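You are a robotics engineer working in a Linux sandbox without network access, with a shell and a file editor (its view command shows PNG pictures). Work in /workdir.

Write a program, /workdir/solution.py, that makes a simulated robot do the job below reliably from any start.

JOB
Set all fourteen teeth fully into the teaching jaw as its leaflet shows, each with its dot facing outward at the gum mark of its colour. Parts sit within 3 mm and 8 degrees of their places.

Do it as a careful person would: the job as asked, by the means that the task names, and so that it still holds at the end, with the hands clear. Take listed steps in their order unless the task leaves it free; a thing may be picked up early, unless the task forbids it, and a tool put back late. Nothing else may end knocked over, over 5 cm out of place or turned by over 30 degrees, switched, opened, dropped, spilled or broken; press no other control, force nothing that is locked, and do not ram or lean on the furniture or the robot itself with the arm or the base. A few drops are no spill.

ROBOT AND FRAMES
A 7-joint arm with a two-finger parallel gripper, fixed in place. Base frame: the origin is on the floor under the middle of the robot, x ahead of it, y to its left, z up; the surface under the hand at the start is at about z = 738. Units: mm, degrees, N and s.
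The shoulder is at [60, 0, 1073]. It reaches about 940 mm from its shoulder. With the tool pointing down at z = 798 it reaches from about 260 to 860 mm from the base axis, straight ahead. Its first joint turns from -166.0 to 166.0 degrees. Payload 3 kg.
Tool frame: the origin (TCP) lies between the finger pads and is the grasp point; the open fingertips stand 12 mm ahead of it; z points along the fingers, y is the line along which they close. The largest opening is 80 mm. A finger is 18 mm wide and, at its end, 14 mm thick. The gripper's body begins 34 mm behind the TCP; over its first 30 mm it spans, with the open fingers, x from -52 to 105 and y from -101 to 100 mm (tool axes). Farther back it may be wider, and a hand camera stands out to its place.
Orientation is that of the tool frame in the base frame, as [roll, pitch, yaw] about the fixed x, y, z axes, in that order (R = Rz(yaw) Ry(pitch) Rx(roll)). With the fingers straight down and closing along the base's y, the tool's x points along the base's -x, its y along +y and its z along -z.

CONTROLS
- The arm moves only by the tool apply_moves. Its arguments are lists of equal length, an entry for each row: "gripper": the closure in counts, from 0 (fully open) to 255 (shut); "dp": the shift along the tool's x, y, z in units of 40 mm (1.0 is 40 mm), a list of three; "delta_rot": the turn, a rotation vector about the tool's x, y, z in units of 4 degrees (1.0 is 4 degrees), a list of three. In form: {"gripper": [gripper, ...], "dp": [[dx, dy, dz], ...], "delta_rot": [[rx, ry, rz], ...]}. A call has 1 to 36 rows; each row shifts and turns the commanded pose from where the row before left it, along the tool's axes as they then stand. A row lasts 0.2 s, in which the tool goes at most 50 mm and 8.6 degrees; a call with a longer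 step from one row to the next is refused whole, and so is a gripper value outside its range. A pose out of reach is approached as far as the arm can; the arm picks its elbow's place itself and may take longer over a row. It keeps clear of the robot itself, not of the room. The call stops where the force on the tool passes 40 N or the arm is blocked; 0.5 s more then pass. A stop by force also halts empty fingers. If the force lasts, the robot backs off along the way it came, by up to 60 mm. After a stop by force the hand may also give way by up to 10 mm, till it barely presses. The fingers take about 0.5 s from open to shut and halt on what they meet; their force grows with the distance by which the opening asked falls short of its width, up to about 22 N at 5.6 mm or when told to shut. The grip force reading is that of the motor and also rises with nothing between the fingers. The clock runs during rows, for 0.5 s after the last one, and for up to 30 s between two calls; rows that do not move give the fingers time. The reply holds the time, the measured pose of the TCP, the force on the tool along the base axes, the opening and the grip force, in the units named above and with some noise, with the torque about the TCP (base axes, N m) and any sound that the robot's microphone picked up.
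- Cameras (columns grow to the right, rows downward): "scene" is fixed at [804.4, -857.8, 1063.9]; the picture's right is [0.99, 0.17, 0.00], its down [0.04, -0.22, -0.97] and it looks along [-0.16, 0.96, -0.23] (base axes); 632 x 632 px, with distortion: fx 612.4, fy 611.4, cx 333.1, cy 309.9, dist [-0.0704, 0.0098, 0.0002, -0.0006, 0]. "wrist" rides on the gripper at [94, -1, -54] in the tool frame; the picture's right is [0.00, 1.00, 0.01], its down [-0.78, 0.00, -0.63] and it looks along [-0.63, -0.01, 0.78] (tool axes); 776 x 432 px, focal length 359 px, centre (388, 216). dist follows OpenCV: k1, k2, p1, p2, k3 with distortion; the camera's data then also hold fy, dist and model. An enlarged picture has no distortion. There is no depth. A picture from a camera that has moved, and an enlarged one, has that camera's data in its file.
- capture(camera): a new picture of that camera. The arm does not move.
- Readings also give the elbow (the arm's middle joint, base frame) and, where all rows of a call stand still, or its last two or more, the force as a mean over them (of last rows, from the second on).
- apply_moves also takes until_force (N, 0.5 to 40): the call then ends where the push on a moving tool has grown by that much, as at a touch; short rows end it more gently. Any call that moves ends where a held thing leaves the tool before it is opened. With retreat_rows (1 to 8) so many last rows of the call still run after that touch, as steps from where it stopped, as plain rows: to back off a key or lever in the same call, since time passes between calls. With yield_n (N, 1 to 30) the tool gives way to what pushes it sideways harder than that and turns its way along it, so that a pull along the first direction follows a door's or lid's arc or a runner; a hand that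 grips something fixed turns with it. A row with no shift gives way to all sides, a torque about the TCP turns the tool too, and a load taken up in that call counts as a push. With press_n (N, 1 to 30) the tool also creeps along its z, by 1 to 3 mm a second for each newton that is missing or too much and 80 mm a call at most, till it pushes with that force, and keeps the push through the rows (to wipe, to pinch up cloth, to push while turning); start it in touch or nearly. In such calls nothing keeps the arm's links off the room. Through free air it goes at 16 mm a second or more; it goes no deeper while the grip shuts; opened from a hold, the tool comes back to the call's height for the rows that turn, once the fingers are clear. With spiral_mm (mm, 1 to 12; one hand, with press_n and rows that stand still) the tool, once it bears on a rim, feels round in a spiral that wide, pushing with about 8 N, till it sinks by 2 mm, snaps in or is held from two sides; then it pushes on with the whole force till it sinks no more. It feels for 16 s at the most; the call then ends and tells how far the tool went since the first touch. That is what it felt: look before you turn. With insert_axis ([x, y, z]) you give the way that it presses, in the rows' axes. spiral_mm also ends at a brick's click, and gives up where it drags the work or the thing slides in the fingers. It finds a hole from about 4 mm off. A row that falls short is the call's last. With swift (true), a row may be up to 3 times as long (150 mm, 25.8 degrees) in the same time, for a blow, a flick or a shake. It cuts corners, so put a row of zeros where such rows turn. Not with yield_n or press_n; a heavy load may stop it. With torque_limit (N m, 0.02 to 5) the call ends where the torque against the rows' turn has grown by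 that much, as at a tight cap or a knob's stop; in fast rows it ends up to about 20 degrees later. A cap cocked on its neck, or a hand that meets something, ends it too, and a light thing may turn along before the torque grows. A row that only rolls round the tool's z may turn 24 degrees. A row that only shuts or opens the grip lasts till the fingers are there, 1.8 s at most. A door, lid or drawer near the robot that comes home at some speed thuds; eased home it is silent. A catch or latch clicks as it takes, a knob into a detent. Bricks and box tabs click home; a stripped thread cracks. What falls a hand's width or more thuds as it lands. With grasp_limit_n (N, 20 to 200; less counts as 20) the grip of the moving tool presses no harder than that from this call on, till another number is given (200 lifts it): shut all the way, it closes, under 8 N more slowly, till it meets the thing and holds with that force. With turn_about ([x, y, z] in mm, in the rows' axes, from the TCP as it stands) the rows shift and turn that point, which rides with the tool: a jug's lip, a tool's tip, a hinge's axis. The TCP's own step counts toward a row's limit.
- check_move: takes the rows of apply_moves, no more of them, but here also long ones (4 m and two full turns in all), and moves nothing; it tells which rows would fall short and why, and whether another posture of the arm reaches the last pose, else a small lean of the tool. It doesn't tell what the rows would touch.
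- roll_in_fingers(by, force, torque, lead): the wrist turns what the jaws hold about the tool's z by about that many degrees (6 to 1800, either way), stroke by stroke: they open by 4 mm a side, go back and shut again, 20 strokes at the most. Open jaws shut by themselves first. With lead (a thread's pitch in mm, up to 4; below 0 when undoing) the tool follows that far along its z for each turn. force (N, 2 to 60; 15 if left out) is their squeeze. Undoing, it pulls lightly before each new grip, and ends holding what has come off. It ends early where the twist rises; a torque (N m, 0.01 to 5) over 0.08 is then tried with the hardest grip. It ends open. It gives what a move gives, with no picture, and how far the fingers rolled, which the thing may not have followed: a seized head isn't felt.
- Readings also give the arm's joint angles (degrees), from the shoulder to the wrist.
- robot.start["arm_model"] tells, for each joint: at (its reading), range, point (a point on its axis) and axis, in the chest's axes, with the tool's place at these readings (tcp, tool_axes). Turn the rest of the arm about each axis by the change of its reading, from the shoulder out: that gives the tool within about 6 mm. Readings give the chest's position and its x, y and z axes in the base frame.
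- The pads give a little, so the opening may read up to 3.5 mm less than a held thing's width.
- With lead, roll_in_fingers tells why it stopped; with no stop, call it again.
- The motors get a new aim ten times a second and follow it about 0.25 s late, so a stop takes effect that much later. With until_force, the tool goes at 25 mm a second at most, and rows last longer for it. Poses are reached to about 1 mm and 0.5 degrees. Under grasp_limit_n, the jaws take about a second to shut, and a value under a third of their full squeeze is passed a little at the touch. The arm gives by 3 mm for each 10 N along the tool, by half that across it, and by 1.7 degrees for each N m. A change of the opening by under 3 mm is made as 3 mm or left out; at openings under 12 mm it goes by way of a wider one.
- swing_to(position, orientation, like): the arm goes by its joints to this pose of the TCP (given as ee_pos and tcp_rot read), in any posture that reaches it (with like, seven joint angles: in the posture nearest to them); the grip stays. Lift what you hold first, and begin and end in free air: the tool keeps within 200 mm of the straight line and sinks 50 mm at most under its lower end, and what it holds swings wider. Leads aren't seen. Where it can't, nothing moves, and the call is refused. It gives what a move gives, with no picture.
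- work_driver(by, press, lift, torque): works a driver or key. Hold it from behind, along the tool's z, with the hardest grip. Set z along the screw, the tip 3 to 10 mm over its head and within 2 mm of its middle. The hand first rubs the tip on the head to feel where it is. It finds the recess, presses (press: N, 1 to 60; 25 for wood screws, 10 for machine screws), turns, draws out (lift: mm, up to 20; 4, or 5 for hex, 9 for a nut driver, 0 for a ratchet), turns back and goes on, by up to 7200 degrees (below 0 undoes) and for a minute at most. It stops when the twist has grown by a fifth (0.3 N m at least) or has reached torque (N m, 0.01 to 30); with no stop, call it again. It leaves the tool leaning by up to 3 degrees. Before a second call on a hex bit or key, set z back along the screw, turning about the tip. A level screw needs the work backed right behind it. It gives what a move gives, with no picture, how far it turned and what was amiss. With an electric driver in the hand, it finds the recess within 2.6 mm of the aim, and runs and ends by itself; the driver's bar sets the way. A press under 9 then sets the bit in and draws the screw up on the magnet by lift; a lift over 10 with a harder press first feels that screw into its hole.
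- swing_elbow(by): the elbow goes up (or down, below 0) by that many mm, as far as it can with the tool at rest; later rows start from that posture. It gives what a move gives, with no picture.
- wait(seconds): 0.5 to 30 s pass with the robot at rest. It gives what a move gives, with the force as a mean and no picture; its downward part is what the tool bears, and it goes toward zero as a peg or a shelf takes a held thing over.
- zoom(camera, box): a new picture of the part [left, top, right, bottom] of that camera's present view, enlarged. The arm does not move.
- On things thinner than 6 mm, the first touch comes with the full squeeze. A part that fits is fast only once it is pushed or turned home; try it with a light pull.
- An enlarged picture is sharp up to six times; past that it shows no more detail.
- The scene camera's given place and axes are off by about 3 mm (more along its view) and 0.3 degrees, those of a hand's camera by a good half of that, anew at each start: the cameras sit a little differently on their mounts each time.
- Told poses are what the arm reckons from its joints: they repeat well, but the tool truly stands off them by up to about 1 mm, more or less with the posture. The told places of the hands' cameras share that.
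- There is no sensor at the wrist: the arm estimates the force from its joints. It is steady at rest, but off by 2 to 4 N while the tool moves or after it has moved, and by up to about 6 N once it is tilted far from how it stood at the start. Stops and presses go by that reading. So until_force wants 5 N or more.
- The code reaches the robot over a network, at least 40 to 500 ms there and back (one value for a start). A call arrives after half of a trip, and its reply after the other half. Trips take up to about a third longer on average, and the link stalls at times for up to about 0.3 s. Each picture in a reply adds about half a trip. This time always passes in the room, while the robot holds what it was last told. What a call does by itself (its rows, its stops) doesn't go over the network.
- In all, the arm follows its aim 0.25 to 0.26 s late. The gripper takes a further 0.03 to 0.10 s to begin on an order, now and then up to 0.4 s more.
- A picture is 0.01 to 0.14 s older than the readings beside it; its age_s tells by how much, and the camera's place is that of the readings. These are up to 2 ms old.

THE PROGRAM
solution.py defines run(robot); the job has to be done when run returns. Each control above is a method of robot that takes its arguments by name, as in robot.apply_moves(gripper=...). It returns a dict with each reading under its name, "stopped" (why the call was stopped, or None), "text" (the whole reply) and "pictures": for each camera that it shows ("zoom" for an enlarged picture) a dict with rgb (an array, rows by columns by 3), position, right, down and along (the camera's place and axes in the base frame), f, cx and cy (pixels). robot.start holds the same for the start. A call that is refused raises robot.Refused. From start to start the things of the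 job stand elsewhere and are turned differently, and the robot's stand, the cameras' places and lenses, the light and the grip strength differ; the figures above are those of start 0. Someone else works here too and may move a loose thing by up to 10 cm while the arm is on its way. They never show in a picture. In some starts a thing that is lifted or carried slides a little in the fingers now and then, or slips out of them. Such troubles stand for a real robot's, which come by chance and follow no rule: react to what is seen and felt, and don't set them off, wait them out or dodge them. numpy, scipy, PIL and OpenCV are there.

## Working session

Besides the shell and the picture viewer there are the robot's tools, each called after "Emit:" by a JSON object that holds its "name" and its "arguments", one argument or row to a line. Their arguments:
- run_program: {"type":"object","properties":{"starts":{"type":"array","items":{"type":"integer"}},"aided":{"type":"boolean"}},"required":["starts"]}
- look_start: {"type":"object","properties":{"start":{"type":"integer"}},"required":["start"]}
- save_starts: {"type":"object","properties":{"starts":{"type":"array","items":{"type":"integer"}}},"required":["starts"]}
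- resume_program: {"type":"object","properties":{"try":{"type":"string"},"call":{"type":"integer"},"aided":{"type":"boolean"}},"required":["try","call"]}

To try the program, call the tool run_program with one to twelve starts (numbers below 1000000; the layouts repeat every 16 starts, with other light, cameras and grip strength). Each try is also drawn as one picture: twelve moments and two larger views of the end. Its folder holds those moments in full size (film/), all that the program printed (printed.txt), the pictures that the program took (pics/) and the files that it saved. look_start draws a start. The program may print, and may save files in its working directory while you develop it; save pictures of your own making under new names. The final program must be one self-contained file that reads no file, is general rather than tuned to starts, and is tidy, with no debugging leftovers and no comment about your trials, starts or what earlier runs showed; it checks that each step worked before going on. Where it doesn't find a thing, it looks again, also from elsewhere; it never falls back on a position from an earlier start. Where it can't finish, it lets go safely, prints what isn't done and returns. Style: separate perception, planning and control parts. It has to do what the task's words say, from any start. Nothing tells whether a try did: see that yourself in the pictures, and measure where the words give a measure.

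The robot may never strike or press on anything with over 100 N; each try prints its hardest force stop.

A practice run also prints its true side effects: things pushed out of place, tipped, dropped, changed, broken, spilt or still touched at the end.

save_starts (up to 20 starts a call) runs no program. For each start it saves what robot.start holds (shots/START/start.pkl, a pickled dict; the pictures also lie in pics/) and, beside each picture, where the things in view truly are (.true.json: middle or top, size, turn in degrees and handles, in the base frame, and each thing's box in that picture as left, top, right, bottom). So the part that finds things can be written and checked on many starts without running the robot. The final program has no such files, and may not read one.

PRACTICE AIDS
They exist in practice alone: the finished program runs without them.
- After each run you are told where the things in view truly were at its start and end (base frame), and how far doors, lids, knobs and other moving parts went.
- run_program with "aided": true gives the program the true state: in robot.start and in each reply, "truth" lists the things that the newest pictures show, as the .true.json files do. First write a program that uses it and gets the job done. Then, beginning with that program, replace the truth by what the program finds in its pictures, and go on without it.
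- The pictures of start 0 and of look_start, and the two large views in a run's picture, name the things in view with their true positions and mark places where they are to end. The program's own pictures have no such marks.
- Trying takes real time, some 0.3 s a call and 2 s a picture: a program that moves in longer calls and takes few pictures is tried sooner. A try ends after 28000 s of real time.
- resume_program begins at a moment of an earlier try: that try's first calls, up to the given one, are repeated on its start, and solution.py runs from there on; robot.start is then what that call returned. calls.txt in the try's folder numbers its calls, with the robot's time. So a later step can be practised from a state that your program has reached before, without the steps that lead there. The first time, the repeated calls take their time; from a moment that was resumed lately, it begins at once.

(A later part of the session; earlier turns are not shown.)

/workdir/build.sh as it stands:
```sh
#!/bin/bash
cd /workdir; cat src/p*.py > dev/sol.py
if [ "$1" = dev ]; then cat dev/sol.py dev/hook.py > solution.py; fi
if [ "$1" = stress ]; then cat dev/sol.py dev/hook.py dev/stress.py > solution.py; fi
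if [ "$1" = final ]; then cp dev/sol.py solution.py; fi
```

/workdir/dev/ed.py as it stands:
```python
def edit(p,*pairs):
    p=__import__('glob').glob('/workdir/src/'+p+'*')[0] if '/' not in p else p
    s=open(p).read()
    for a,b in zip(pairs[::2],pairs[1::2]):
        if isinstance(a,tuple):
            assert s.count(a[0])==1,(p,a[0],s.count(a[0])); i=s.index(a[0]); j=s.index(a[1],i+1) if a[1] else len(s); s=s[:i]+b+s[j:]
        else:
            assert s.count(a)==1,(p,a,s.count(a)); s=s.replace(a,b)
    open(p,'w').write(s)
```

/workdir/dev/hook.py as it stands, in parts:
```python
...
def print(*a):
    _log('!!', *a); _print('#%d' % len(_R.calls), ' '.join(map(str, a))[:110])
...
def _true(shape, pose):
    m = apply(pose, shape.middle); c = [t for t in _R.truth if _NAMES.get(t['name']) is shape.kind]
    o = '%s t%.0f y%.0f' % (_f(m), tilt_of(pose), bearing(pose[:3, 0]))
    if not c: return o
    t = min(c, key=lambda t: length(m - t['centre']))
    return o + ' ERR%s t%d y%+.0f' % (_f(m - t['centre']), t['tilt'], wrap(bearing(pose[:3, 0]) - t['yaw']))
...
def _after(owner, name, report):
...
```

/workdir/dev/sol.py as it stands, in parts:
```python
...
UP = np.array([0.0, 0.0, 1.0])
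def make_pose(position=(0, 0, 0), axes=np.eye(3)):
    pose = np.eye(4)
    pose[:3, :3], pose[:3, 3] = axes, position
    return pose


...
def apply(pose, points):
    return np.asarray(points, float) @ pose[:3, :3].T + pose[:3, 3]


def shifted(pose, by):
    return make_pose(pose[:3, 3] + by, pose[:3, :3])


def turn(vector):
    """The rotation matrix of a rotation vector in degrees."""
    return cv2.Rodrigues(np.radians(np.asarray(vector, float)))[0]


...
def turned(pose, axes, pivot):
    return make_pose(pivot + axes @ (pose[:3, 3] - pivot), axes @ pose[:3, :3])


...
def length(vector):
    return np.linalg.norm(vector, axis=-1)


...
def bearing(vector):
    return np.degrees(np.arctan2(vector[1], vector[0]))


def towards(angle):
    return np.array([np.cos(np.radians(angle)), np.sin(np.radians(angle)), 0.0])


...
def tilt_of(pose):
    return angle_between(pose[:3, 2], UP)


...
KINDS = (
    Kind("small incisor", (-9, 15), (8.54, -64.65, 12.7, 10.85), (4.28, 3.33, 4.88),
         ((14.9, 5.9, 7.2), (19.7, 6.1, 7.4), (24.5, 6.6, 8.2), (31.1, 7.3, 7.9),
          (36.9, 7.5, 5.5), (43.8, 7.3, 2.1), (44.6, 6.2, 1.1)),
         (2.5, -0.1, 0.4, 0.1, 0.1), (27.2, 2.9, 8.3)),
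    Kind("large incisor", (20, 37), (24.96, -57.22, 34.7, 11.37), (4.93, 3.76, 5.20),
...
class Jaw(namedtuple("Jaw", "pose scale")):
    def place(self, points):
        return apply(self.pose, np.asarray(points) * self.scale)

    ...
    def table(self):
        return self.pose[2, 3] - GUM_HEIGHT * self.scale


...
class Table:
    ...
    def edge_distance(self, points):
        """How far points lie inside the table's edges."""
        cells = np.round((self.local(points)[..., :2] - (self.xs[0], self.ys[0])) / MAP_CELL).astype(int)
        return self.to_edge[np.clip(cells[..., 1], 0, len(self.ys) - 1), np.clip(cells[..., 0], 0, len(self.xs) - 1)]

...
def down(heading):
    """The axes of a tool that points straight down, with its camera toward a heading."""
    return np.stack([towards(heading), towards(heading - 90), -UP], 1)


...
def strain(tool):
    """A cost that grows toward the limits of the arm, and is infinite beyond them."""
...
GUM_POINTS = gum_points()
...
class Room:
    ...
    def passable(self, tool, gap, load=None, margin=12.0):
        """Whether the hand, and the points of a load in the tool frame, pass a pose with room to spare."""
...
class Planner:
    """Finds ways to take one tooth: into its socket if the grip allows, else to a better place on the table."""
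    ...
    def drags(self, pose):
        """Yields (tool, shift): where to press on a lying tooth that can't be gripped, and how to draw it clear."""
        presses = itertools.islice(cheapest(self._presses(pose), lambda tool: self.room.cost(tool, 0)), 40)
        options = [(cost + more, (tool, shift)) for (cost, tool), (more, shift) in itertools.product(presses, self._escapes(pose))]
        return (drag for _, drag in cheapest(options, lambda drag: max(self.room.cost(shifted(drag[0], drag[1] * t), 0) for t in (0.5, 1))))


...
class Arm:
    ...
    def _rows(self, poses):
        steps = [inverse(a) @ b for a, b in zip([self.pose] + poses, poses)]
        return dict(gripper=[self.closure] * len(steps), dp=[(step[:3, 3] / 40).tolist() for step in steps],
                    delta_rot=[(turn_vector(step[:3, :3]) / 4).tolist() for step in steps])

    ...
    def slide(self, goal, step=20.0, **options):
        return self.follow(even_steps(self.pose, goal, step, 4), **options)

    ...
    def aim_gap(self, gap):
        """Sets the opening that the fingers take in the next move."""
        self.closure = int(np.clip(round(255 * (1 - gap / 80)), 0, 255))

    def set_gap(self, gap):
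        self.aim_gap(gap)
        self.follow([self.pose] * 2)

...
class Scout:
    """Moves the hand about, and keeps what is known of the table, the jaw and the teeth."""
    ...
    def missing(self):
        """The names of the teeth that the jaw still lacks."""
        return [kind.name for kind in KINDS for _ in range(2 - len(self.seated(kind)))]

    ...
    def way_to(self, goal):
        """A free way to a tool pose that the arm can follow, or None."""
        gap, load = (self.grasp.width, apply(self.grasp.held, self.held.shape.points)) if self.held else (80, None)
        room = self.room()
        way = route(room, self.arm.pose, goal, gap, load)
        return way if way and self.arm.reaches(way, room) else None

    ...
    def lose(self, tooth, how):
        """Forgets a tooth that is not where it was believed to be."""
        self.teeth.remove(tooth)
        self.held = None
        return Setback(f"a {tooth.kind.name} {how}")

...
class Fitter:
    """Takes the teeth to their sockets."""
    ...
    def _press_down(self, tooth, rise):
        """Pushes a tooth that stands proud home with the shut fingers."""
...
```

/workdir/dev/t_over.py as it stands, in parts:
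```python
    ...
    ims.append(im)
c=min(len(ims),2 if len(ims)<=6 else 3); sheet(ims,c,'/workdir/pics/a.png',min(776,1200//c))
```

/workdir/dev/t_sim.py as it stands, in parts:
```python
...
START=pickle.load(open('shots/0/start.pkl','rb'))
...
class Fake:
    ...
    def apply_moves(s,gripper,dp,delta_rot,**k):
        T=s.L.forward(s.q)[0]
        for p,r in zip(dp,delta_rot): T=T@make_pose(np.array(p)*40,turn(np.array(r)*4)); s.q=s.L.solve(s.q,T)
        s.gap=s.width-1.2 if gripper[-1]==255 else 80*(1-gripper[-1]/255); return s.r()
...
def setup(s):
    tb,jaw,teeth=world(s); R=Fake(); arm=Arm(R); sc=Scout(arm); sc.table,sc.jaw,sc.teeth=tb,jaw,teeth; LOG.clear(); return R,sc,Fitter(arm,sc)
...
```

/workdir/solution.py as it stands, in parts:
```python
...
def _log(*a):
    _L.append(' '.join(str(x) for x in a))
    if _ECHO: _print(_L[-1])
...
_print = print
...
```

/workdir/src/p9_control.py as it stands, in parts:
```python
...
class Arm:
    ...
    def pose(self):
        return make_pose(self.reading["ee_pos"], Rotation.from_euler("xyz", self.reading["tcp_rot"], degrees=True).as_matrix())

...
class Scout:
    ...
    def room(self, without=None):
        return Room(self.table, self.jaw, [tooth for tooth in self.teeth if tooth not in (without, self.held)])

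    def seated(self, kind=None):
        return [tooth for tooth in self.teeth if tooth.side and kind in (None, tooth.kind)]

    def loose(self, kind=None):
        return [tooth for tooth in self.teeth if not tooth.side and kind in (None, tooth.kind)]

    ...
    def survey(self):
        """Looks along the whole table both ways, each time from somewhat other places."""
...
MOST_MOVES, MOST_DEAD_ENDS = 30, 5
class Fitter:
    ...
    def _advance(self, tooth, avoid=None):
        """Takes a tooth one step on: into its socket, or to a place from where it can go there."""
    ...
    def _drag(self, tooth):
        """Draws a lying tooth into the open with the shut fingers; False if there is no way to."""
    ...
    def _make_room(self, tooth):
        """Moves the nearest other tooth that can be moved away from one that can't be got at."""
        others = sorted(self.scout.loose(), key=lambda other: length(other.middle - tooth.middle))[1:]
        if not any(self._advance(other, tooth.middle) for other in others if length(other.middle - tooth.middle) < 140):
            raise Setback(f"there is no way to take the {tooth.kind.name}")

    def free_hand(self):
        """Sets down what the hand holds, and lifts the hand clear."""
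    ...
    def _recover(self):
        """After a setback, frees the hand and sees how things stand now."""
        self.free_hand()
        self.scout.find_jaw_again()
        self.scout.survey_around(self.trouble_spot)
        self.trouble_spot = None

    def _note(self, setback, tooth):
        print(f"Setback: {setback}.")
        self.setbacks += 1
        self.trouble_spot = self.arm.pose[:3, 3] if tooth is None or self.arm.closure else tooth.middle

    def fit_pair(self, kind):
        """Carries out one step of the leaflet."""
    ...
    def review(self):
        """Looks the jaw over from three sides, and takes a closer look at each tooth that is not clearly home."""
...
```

```bash
cd /workdir && python - <<'EOF'
import sys; sys.path.insert(0,'dev')
from ed import edit
edit('p9',
('''    def _make_room(self, tooth):''','''    def free_hand(self):'''),
'''    def _make_room(self, tooth):
        """Moves a neighbour away from a tooth that can't be got at; False if there is none to move."""
        others = sorted(self.scout.loose(), key=lambda other: length(other.middle - tooth.middle))[1:]
        return any(self._advance(other, tooth.middle) for other in others if length(other.middle - tooth.middle) < 140)

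''',
'''        self.setbacks += 1
''','',
('''    def fit_pair(self, kind):''','''    def review(self):'''),
'''    def fit_pair(self, kind):
        """Carries out one step of the leaflet. At a dead end it looks the table over and starts afresh."""
        scout, dead_ends = self.scout, []

        def effort(tooth):
            stuck = sum(other is not None and length(other.middle - tooth.middle) < 20 for other in dead_ends)
            return stuck, length(tooth.middle - self.arm.pose[:3, 3]) + 10 * tilt_of(tooth.pose)

        for _ in range(MOST_MOVES):
            if len(scout.seated(kind)) == 2 or len(dead_ends) == MOST_DEAD_ENDS:
                return
            tooth = None
            try:
                if self.trouble_spot is not None:
                    self._recover()
                tooth = min(scout.loose(kind), key=effort, default=None)
                if not (tooth and (self._advance(tooth) or self._drag(tooth) or self._make_room(tooth))):
                    print(f"There is no way to take the {kind.name}." if tooth else f"No {kind.name} is in sight.")
                    dead_ends.append(tooth)
                    self.failed_tools.clear()
                    scout.survey()
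            except Setback as setback:
                self._note(setback, tooth)

''',
'''        for tool, shift in itertools.islice(Planner(scout.room(without=tooth), tooth).drags(tooth.pose), 100):
''','''        drags = Planner(scout.room(without=tooth), tooth).drags(tooth.pose) if tilt_of(tooth.pose) > 60 else ()
        for tool, shift in itertools.islice(drags, 100):
''')
EOF
cat >> dev/hook.py <<'EOF'
_after(Fitter, '_drag', lambda r, s, t: '%s %s' % (r, _true(t.shape, t.pose)))
_after(Fitter, '_make_room', lambda r, s, t: '%s' % r)
_after(Fitter, '_press_down', lambda r, s, t, rise: '%.1f' % rise)
EOF
./build.sh; cat dev/t_sim.py | head -90; ls runs | tail -30; ls runs/015_start1002
```

```text
"""kinematic dry run: t_sim.py job S..  |  t_sim.py mc N S.."""
import sys,pickle,time,os; sys.path.insert(0,'dev')
import sol; from sol import *
np.set_printoptions(precision=0,suppress=True,linewidth=170)
START=pickle.load(open('shots/0/start.pkl','rb'))
def world(s):
    f=f'dev/world{s}.pkl'
    if not os.path.exists(f):
        import t_plan; tb,jaw,teeth=t_plan.world(s); pickle.dump((tb,jaw,[(KINDS.index(t.kind),t.pose) for t in teeth]),open(f,'wb'))
    np.set_printoptions(precision=0); tb,jaw,o=pickle.load(open(f,'rb')); return tb,jaw,[Tooth(ToothShape(KINDS[i],jaw.scale),p) for i,p in o]
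class Fake:
    class Refused(Exception): pass
    def __init__(s): s.start=START; s.L=Linkage(START); s.q=np.array(START['joint angles']); s.gap=80; s.width=20; s.swings=0; s.qs=[]
    def r(s):
        T=s.L.forward(s.q)[0]; s.qs.append(s.q)
        return {'ee_pos':T[:3,3],'tcp_rot':Rotation.from_matrix(T[:3,:3]).as_euler('xyz',degrees=True),'joint angles':s.q,'finger_gap':s.gap,'stopped':None}
    def apply_moves(s,gripper,dp,delta_rot,**k):
        T=s.L.forward(s.q)[0]
        for p,r in zip(dp,delta_rot): T=T@make_pose(np.array(p)*40,turn(np.array(r)*4)); s.q=s.L.solve(s.q,T)
        s.gap=s.width-1.2 if gripper[-1]==255 else 80*(1-gripper[-1]/255); return s.r()
    def check_move(s,**k): return {}
    def swing_to(s,like,**k):
        a=s.L.forward(s.q)[0]; m=s.L.forward((s.q+like)/2)[0]; DEV.append(length(apply(a,HAND_POINTS)-apply(m,HAND_POINTS)).max()); s.q=np.array(like); s.swings+=1; return s.r()
DEV=[0]
np.set_printoptions(precision=0)
class V:
    def __init__(s,arm): s.eye=(arm.pose@arm.camera.mount)[:3,3]
Arm.look=lambda s,*a:V(s); Scout.hidden_from=lambda *a:None; sol.still_there=lambda *a:True; sol.settle=lambda sh,p,*a:p; sol.fit_held=lambda sh,g,*a:g
Scout.jaw_in=lambda s,v:s.jaw; Scout.socket_fit=lambda s,t,v:Fit(t.pose,1,1,1); Scout.find_jaw_again=lambda s:None; Scout._update_teeth=lambda *a:None
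_insp=Scout.inspect
def insp(s,t):
    sol.locate=lambda *a:[Fit(t.pose,1,1,1)]; v=_insp(s,t)
    if len(v)<2: print('   few views',t.middle)
    return v
Scout.inspect=insp
LOG=[]; _plan=Fitter._plan
def plan(s,t,avoid):
    t0=time.time(); p=_plan(s,t,avoid); dt=time.time()-t0
    if p is None: LOG.append('%s %s t%d NONE %.0fs'%(t.kind.name,t.middle[:2],tilt_of(t.pose),dt)); return p
    g=p.grasp; s.arm.robot.width=g.width; c=apply(inverse(g.held),(0,0,3)); tool=p.goal@inverse(g.held); room=s.scout.room(t)
    if not p.side or dt>2: LOG.append('%s %s t%d h%d phi%d p%+d o+%d (%.0f) -> %s t%d p%+d (%.0f) %.0fs'%(t.kind.name,t.middle[:2],tilt_of(t.pose),c[2]/t.shape.scale,bearing(np.abs(g.held[1,:2])),np.degrees(np.arcsin(g.tool[2,0])),g.opening-g.width,room.hand_room(g.tool),p.side or p.goal[:2,3],tilt_of(p.goal),np.degrees(np.arcsin(tool[2,0])),room.hand_room(tool),dt))
    return p
Fitter._plan=plan
def setup(s):
    tb,jaw,teeth=world(s); R=Fake(); arm=Arm(R); sc=Scout(arm); sc.table,sc.jaw,sc.teeth=tb,jaw,teeth; LOG.clear(); return R,sc,Fitter(arm,sc)
def heights(room,pts):
    h=room.floor(pts); d,i=room.tree.query(pts[:,:2],k=12,distance_upper_bound=3.5); z=np.r_[room.points[:,2],0][i].max(1); return np.maximum(h,z)
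def scatter(s,seed):
    rng=np.random.default_rng(seed+1000*s); R,sc,F=setup(s); i=rng.integers(len(sc.teeth)); t=sc.teeth[i]
    for o in sc.teeth[:i]: o.side=-1 if sc.seated(o.kind) else 1; o.pose=sc.jaw.seat(o.kind,o.side)
    room=sc.room(t); room.tree=cKDTree(room.points[:,:2]); G=sc.table.grid.reshape(-1,3)
    while 1:
        p=G[rng.integers(len(G))].copy() if seed%2 else sc.jaw.place((rng.uniform(-120,120),rng.uniform(-100,110),0))
        if not(380<length(p[:2])<880) or sc.table.edge_distance(p)<10 or abs(sc.table.local(p)[0])>450: continue
        yaw,roll=rng.uniform(0,360),rng.choice([0,90,180,270,0,180,30]); c=[]
        for dx,dy,tilt in itertools.product((-8,0,8),(-8,0,8),(85,65,50,105)):
            ax=turn(UP*yaw)@turn((0,tilt,0))@turn(UP*roll); q=make_pose(p+(dx,dy,0)-ax@t.shape.middle*1.15,ax); pts=apply(q,t.shape.points)
            lift=(heights(room,pts)-pts[:,2]).max(); c.append((lift+.01*(abs(dx)+abs(dy)),shifted(q,UP*lift)))
        t.pose=min(c,key=lambda x:x[0])[1]
        if sc.table.stand_distance(t.points).min()>0 and t.points[:,2].min()<sc.jaw.pose[2,3]+1 and cKDTree(np.vstack([o.points for o in room.teeth])[:,:2]).query(t.points[:,:2])[0].min()>2: return R,sc,F,t
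if __name__=='__main__':
  if sys.argv[1]=='job':
    for s in map(int,sys.argv[2:]):
        R,sc,F=setup(s); t0=time.time(); sol.MOST_SETBACKS=3
        for k in KINDS: F.fit_pair(k)
        print('start',s,sc.missing(),'swings',R.swings,'dev %.1f'%max(DEV),'q',np.min(R.qs,0),np.max(R.qs,0),'%.0fs'%(time.time()-t0)); [print('   ',l) for l in LOG]
  else:
    for s in map(int,sys.argv[3:]):
      res=[]
      for seed in range(int(sys.argv[2])):
        R,sc,F,t=scatter(s,seed); info='jaw %s stand %.0f near %.0f floor %.0f'%(apply(inverse(sc.jaw.pose),t.middle)[:2]/sc.jaw.scale,sc.table.stand_distance(t.points).min(),cKDTree(sc.room(t).points[:,:2]).query(t.points[:,:2])[0].min(),t.points[:,2].min()-sc.table.z)
        try:
            for n in range(6):
                if not F._advance(t): F._make_room(t)
                if t.side: break
        except Setback as e: LOG.append(str(e))
        res.append(n+1 if t.side else 0)
        if not t.side or n>3: print(' seed %d/%d %s'%(s,seed,info),*LOG[:2],sep=' | ',flush=True)
      print('start',s,res,flush=True)
011_start22
011_start24
011_start25
011_start27
011_start28
011_start30
015_start1002
015_start1005
015_start1007
015_start1009
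015_start1012
015_start1015
015_start1029
015_start1036
015_start1042
015_start1049
015_start17
015_start19
016_start2000
016_start2002
016_start2003
016_start2004
016_start2006
016_start2008
016_start2009
016_start2010
016_start2011
016_start2012
016_start2014
016_start2015
calls.pkl
calls.txt
film
film.png
fits.pkl
leaflet.png
log.txt
pics
printed.txt
solution.py
```

```bash
cd /workdir && export OMP_NUM_THREADS=1 && (timeout 550 python dev/t_sim.py job 0 2 3 6 7 > /tmp/a.txt 2>&1 & timeout 550 python dev/t_sim.py job 10 15 11 13 > /tmp/b.txt 2>&1; wait); cut -c1-150 /tmp/a.txt /tmp/b.txt | head -70
```

```text
start 0 [] swings 33 dev 9.7 q [ -93.  -35.  -51.   57.  -51.   -1. -201.] [121.  70. 154. 169.  57.  92.  96.] 28s
    small incisor [289. 320.] t82 h23 phi4 p+10 o+7 (13) -> [343. 232.] t85 p+9 (14) 10s
    small incisor [359. 249.] t85 h28 phi85 p-25 o+14 (4) -> [639.   1.] t0 p+60 (3) 3s
    large incisor [861. -25.] t0 h28 phi59 p-10 o+14 (19) -> [684.  93.] t0 p-9 (31) 1s
    large incisor [259. 348.] t84 h36 phi89 p-20 o+14 (26) -> [684.  93.] t0 p+64 (3) 2s
    small molar [426. 449.] t0 h28 phi14 p-5 o+14 (13) -> [667.  77.] t0 p-4 (44) 1s
start 2 [] swings 37 dev 9.7 q [   7.   -1.  -59.   56.  -41.    5. -181.] [145.  67.  58. 159.  80.  77.  92.] 16s
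    small incisor [ 63. 644.] t0 h30 phi0 p-5 o+14 (17) -> [153. 545.] t0 p-4 (58) 0s
    large incisor [550. 588.] t0 h28 phi0 p+0 o+14 (16) -> [679. 397.] t0 p+0 (42) 1s
    large incisor [-40. 453.] t84 h28 phi39 p-14 o+14 (12) -> [702. 389.] t85 p-14 (37) 2s
    large incisor [679. 397.] t85 h35 phi39 p-20 o+14 (10) -> [679. 397.] t0 p+65 (10) 1s
start 3 [] swings 30 dev 9.9 q [ -36.    6.  -58.   55.  -50.   10. -194.] [101.  66.  55. 151.  73.  90. 103.] 13s
    large premolar [313. 400.] t81 h28 phi79 p+5 o+17 (15) -> [516. 159.] t85 p+9 (40) 2s
    large premolar [521. 135.] t85 h28 phi79 p-25 o+14 (19) -> [521. 135.] t0 p+60 (10) 1s
start 6 [] swings 23 dev 9.9 q [ -21.   12.  -45.   47.  -48.   16. -185.] [114.  80.  52. 142.  47.  86.  96.] 12s
    small incisor [517. 572.] t0 h27 phi0 p-5 o+14 (18) -> [251. 521.] t0 p-4 (25) 0s
    large incisor [923.  63.] t0 h28 phi29 p+29 o+14 (44) -> [703.  39.] t0 p+29 (14) 2s
start 7 [] swings 22 dev 9.9 q [ -36.    4.  -65.   49.  -49.   14. -186.] [ 95.  79.  57. 156.  59.  62.  89.] 16s
    small incisor [386. 562.] t0 h33 phi0 p+0 o+7 (21) -> [464. 414.] t0 p+0 (22) 1s
    large incisor [438. 542.] t0 h27 phi0 p-5 o+13 (17) -> [464. 414.] t0 p-5 (16) 0s
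    small premolar [359. 598.] t0 h28 phi0 p+0 o+14 (18) -> [464. 414.] t0 p+0 (15) 0s
    large premolar [450. 485.] t0 h28 phi0 p+0 o+13 (44) -> [464. 414.] t0 p+0 (12) 0s
    small molar [931.  55.] t0 h28 phi75 p+35 o+14 (33) -> [683.  41.] t0 p+35 (25) 2s
start 10 [] swings 31 dev 8.8 q [ -58.   -6.  -44.   44.  -55.   10. -183.] [ 73.  88.  70. 165. 106.  99. 103.] 27s
    large incisor [941. -65.] t86 h17 phi31 p+39 o+41 (6) -> [ 700. -135.] t85 p+40 (14) 12s
    large incisor [ 694. -110.] t85 h32 phi31 p-20 o+14 (10) -> [ 694. -110.] t0 p+65 (8) 1s
    large premolar [626. -30.] t82 h28 phi81 p-25 o+14 (19) -> [654. -81.] t0 p+57 (14) 1s
    small molar [730. 107.] t44 h27 phi49 p+5 o+16 (17) -> [ 669. -100.] t0 p+48 (23) 0s
start 15 [] swings 23 dev 10.7 q [ -46.   -5.  -53.   56.  -53.   -4. -197.] [ 81.  68.  71. 165.  57.  70.  86.] 12s
    large premolar [466. 330.] t55 h32 phi9 p+0 o+14 (21) -> [731. 162.] t0 p+55 (12) 0s
    large molar [437. 462.] t0 h28 phi0 p+0 o+14 (14) -> [697. 160.] t0 p+0 (42) 1s
start 11 [] swings 28 dev 10.7 q [ -71.  -11.  -44.   63.  -54.    7. -182.] [ 82.  59.  72. 169.  44.  61.  92.] 11s
    large molar [386. 488.] t20 h27 phi10 p+0 o+14 (18) -> [363. 259.] t0 p+19 (24) 0s
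    small molar [738.  73.] t0 h27 phi0 p+0 o+14 (29) -> [657.  85.] t0 p+0 (19) 0s
start 13 [] swings 28 dev 10.7 q [ -27.   13.  -53.   55.  -49.   16. -190.] [100.  71.  50. 142.  49.  67.  94.] 10s
```

```bash
cd /workdir && python - <<'EOF'
import cv2,numpy as np
ims=[]
for s in (17,1042,1012,1015,1002,1005,1007):
    im=cv2.imread(f'runs/015_start{s}/leaflet.png')
    if im is None: print(s,'none'); continue
    print(s,s%16,im.shape)
    im=cv2.resize(im,(632,int(632*im.shape[0]/im.shape[1]))); c=np.zeros((420,632,3),np.uint8); h=min(420,im.shape[0]); c[:h]=im[:h]
    cv2.putText(c,str(s%16),(5,25),0,0.9,(0,0,255),2); ims.append(c)
while len(ims)%3: ims.append(np.zeros_like(ims[0]))
cv2.imwrite('pics/a.png',np.vstack([np.hstack(ims[i:i+3]) for i in range(0,len(ims),3)]))
EOF
```

```text
17 1 (632, 632, 3)
1042 2 (632, 632, 3)
1012 4 (632, 632, 3)
1015 7 (632, 632, 3)
1002 10 (632, 632, 3)
1005 13 (632, 632, 3)
1007 15 (632, 632, 3)
```

View /workdir/pics/a.png

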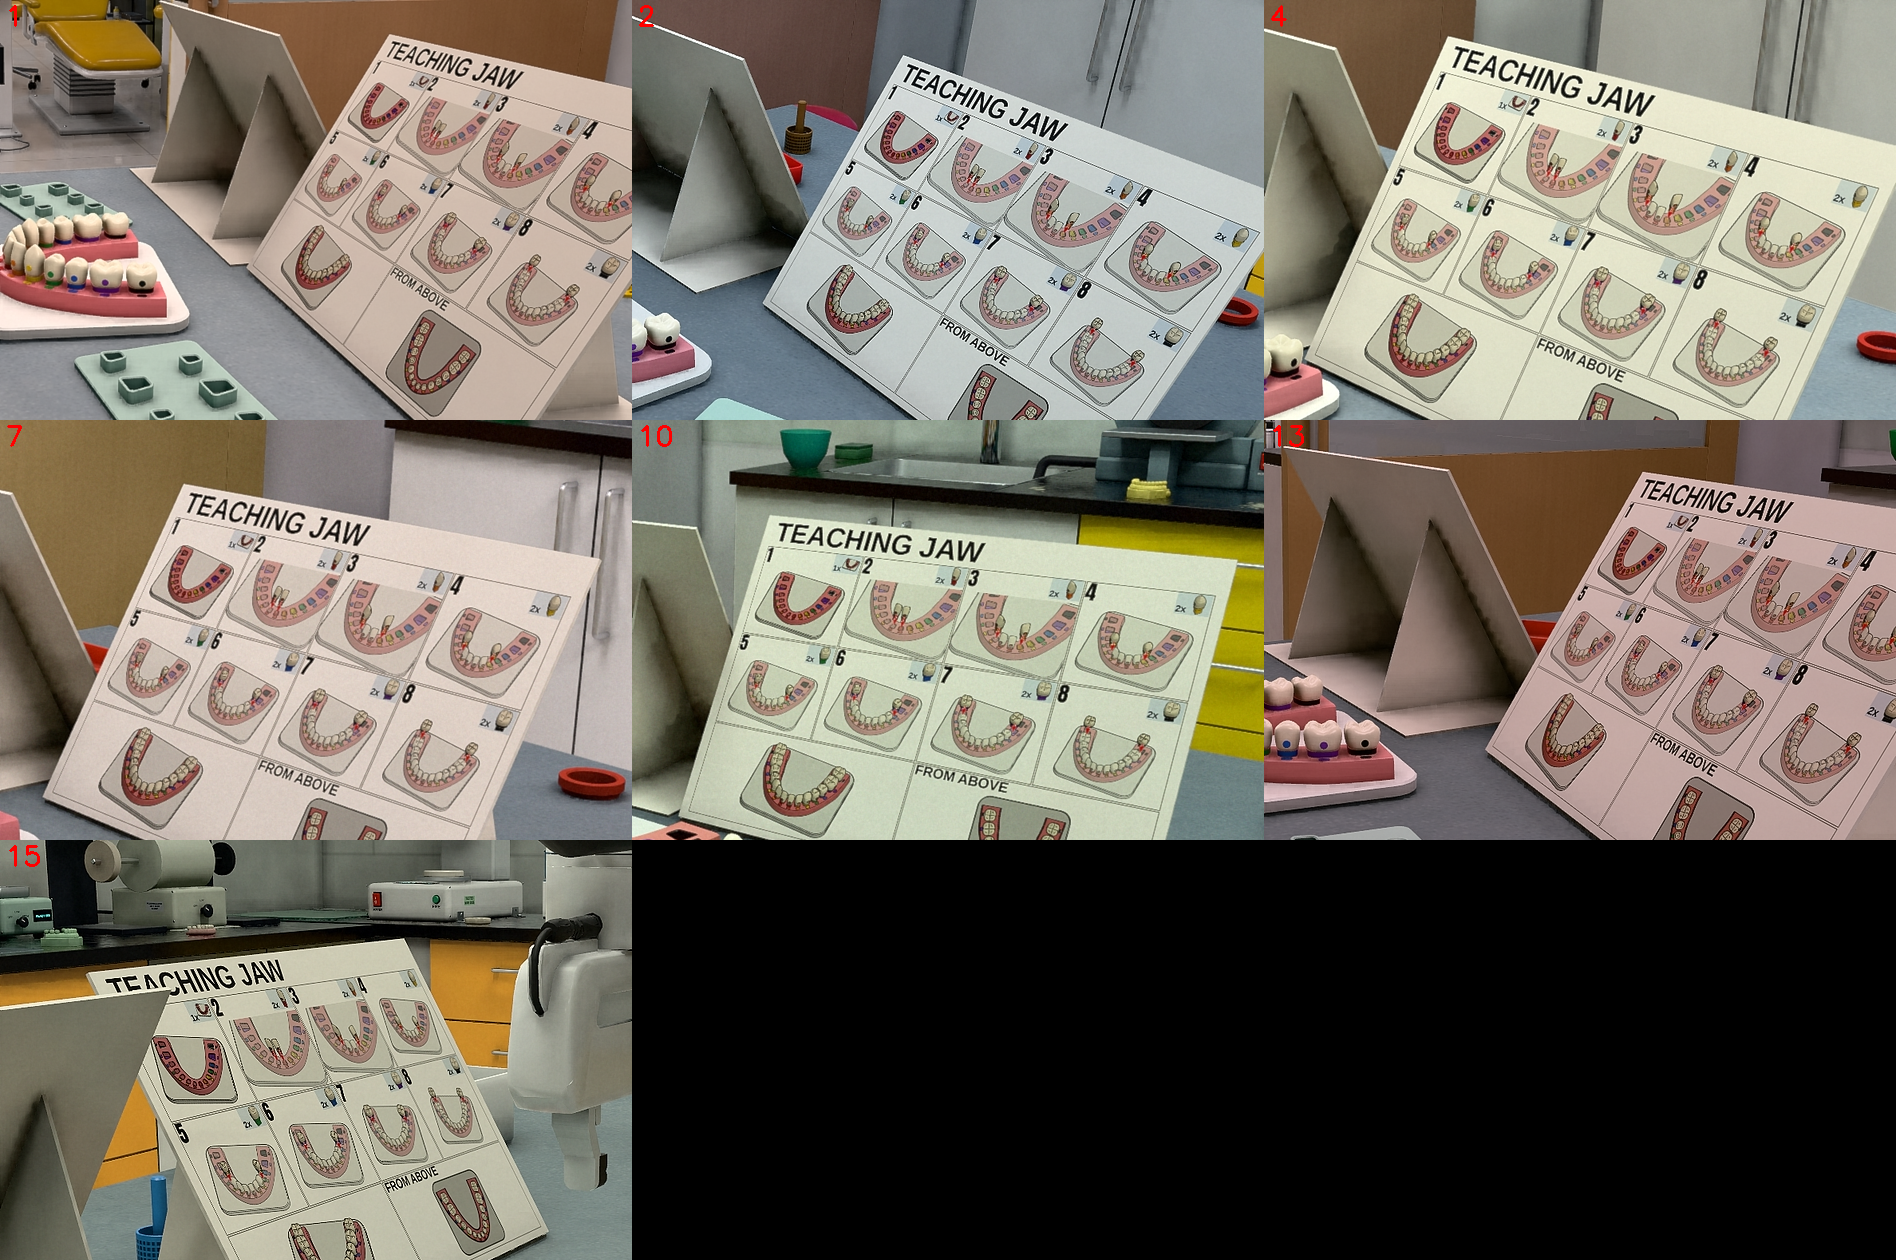

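```bash
cd /workdir
cp dev/stress.py dev/stress_016.py; cat > dev/stress.py <<'EOF'

# ---- stress: deliberate drops at awkward places, a shifted jaw, a needless press ----
_travel = Scout.travel; _DROPS = [0]; _RNG = []
def _rng():
    if not _RNG: _RNG.append(np.random.default_rng(int(abs(_R.start['ee_pos'][0] * 10 + _R.start['ee_pos'][1] * 1000))))
    return _RNG[0]
def _target(self, rng, kind):
    t = self.table
    if kind == 'gum': return self.jaw.place(GUM_POINTS[rng.integers(len(GUM_POINTS))]) + towards(rng.uniform(0, 360)) * rng.uniform(0, 35)
    if kind == 'rack' and t.racks: return apply(t.racks[rng.integers(len(t.racks))].pose, (rng.uniform(-110, 110), rng.uniform(-65, 65), 0))
    x = rng.uniform(-300, 300); return apply(t.frame, (x, np.interp(x, t.xs, t.feet) - rng.uniform(45, 90), 0))
def _stress_travel(self, way):
    rng = _rng()
    if way and self.held and _DROPS[0] < 6 and rng.random() < 0.33:
        kind = rng.choice(['gum', 'gum', 'gum', 'rack', 'rack', 'stand'])
        for _ in range(40):
            q = _target(self, rng, kind); p = way[rng.integers(len(way))].copy(); p[:3, 3] = (q[0], q[1], self.table.z + rng.uniform(65, 100))
            if self.table.edge_distance(p[:3, 3]) > 110 and strain(p) < np.inf and self.room().passable(p, 60, apply(self.grasp.held, self.held.shape.points)):
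                w = self.way_to(p)
                if w:
                    _travel(self, w); _DROPS[0] += 1
                    a = self.arm; a.aim_gap(a.gap + 16); d = towards(rng.uniform(0, 360)) * 4 + UP * 2
                    rows = a._rows([shifted(a.pose, d * k) for k in (1, 2, 2, 2)]); rows['gripper'][0] = 255
                    a.reading = a.robot.apply_moves(**rows)
                    a.slide(shifted(a.pose, UP * 25)); a.set_gap(0)
                    raise self.lose(self.held, "DROP " + kind)
    return _travel(self, way)
Scout.travel = _stress_travel
_fit_pair = Fitter.fit_pair; _DONE = []
def _stress_pair(self, kind):
    rng, sc, a = _rng(), self.scout, self.arm
    if kind is KINDS[3] and not _DONE and self.trouble_spot is None:
        _DONE.append(1); u = rng.random()
        try:
            if u < 0.3:
                for side, way in itertools.product((1, -1), (1, -1)):
                    seat = sc.jaw.seat(KINDS[5], side); tool = make_pose(np.r_[seat[:2, 3], sc.jaw.pose[2, 3] + 2], down(bearing(way * seat[:3, 0])))
                    w = sc.way_to(shifted(tool, UP * 60))
                    if w:
                        _travel(sc, w); a.slide(tool, until_force=10); a.set_gap(0)
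                        a.slide(shifted(turned(a.pose, turn(UP * rng.uniform(-12, 12)), sc.jaw.pose[:3, 3]), -sc.table.frame[:3, 1] * 22), 4)
                        a.set_gap(80); a.slide(shifted(a.pose, UP * 60)); print('JAW SHIFTED'); break
            elif u < 0.55 and sc.seated():
                t = sc.seated()[rng.integers(len(sc.seated()))]; self._press_down(t, 3.0); print('PRESSED', t.kind.name)
        except Setback as e: print('stress', e)
    return _fit_pair(self, kind)
Fitter.fit_pair = _stress_pair
def print(*a):
    _log('!!', *a)
    if 'DROP' not in str(a) and 'slipped' not in str(a): _print('#%d' % len(_R.calls), ' '.join(map(str, a))[:70])
EOF
./build.sh stress && python -c "import ast;ast.parse(open('solution.py').read())" && export OMP_NUM_THREADS=1 && cat > /tmp/t.py <<'EOF'
import sys; sys.path.insert(0,'dev')
from t_sim import *
import sol, types
for seed in (0,2,3):
    R,sc,F=setup(13)
    g=sol.__dict__
    if seed==0:
        g.update(_R=types.SimpleNamespace(start=START,calls=[]),_log=print,_print=lambda *a:None)
        exec(open('dev/stress.py').read(),g)
    g['_RNG'][:]=[np.random.default_rng(seed)]; g['_DONE'].clear(); g['_DROPS'][0]=5
    sol.MOST_DEAD_ENDS=1
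    for k in KINDS[:4]: F.fit_pair(k)
    print(sc.missing())
EOF
python /tmp/t.py
```

```text
!! Setback: a small incisor DROP gum.
!! No small incisor is in sight.
['small incisor', 'large premolar', 'large premolar', 'large molar', 'large molar', 'small molar', 'small molar']
!! Setback: a small incisor DROP gum.
!! No small incisor is in sight.
!! JAW SHIFTED
['small incisor', 'large premolar', 'large premolar', 'large molar', 'large molar', 'small molar', 'small molar']
!! Setback: a small incisor DROP gum.
!! No small incisor is in sight.
!! JAW SHIFTED
['small incisor', 'large premolar', 'large premolar', 'large molar', 'large molar', 'small molar', 'small molar']
```

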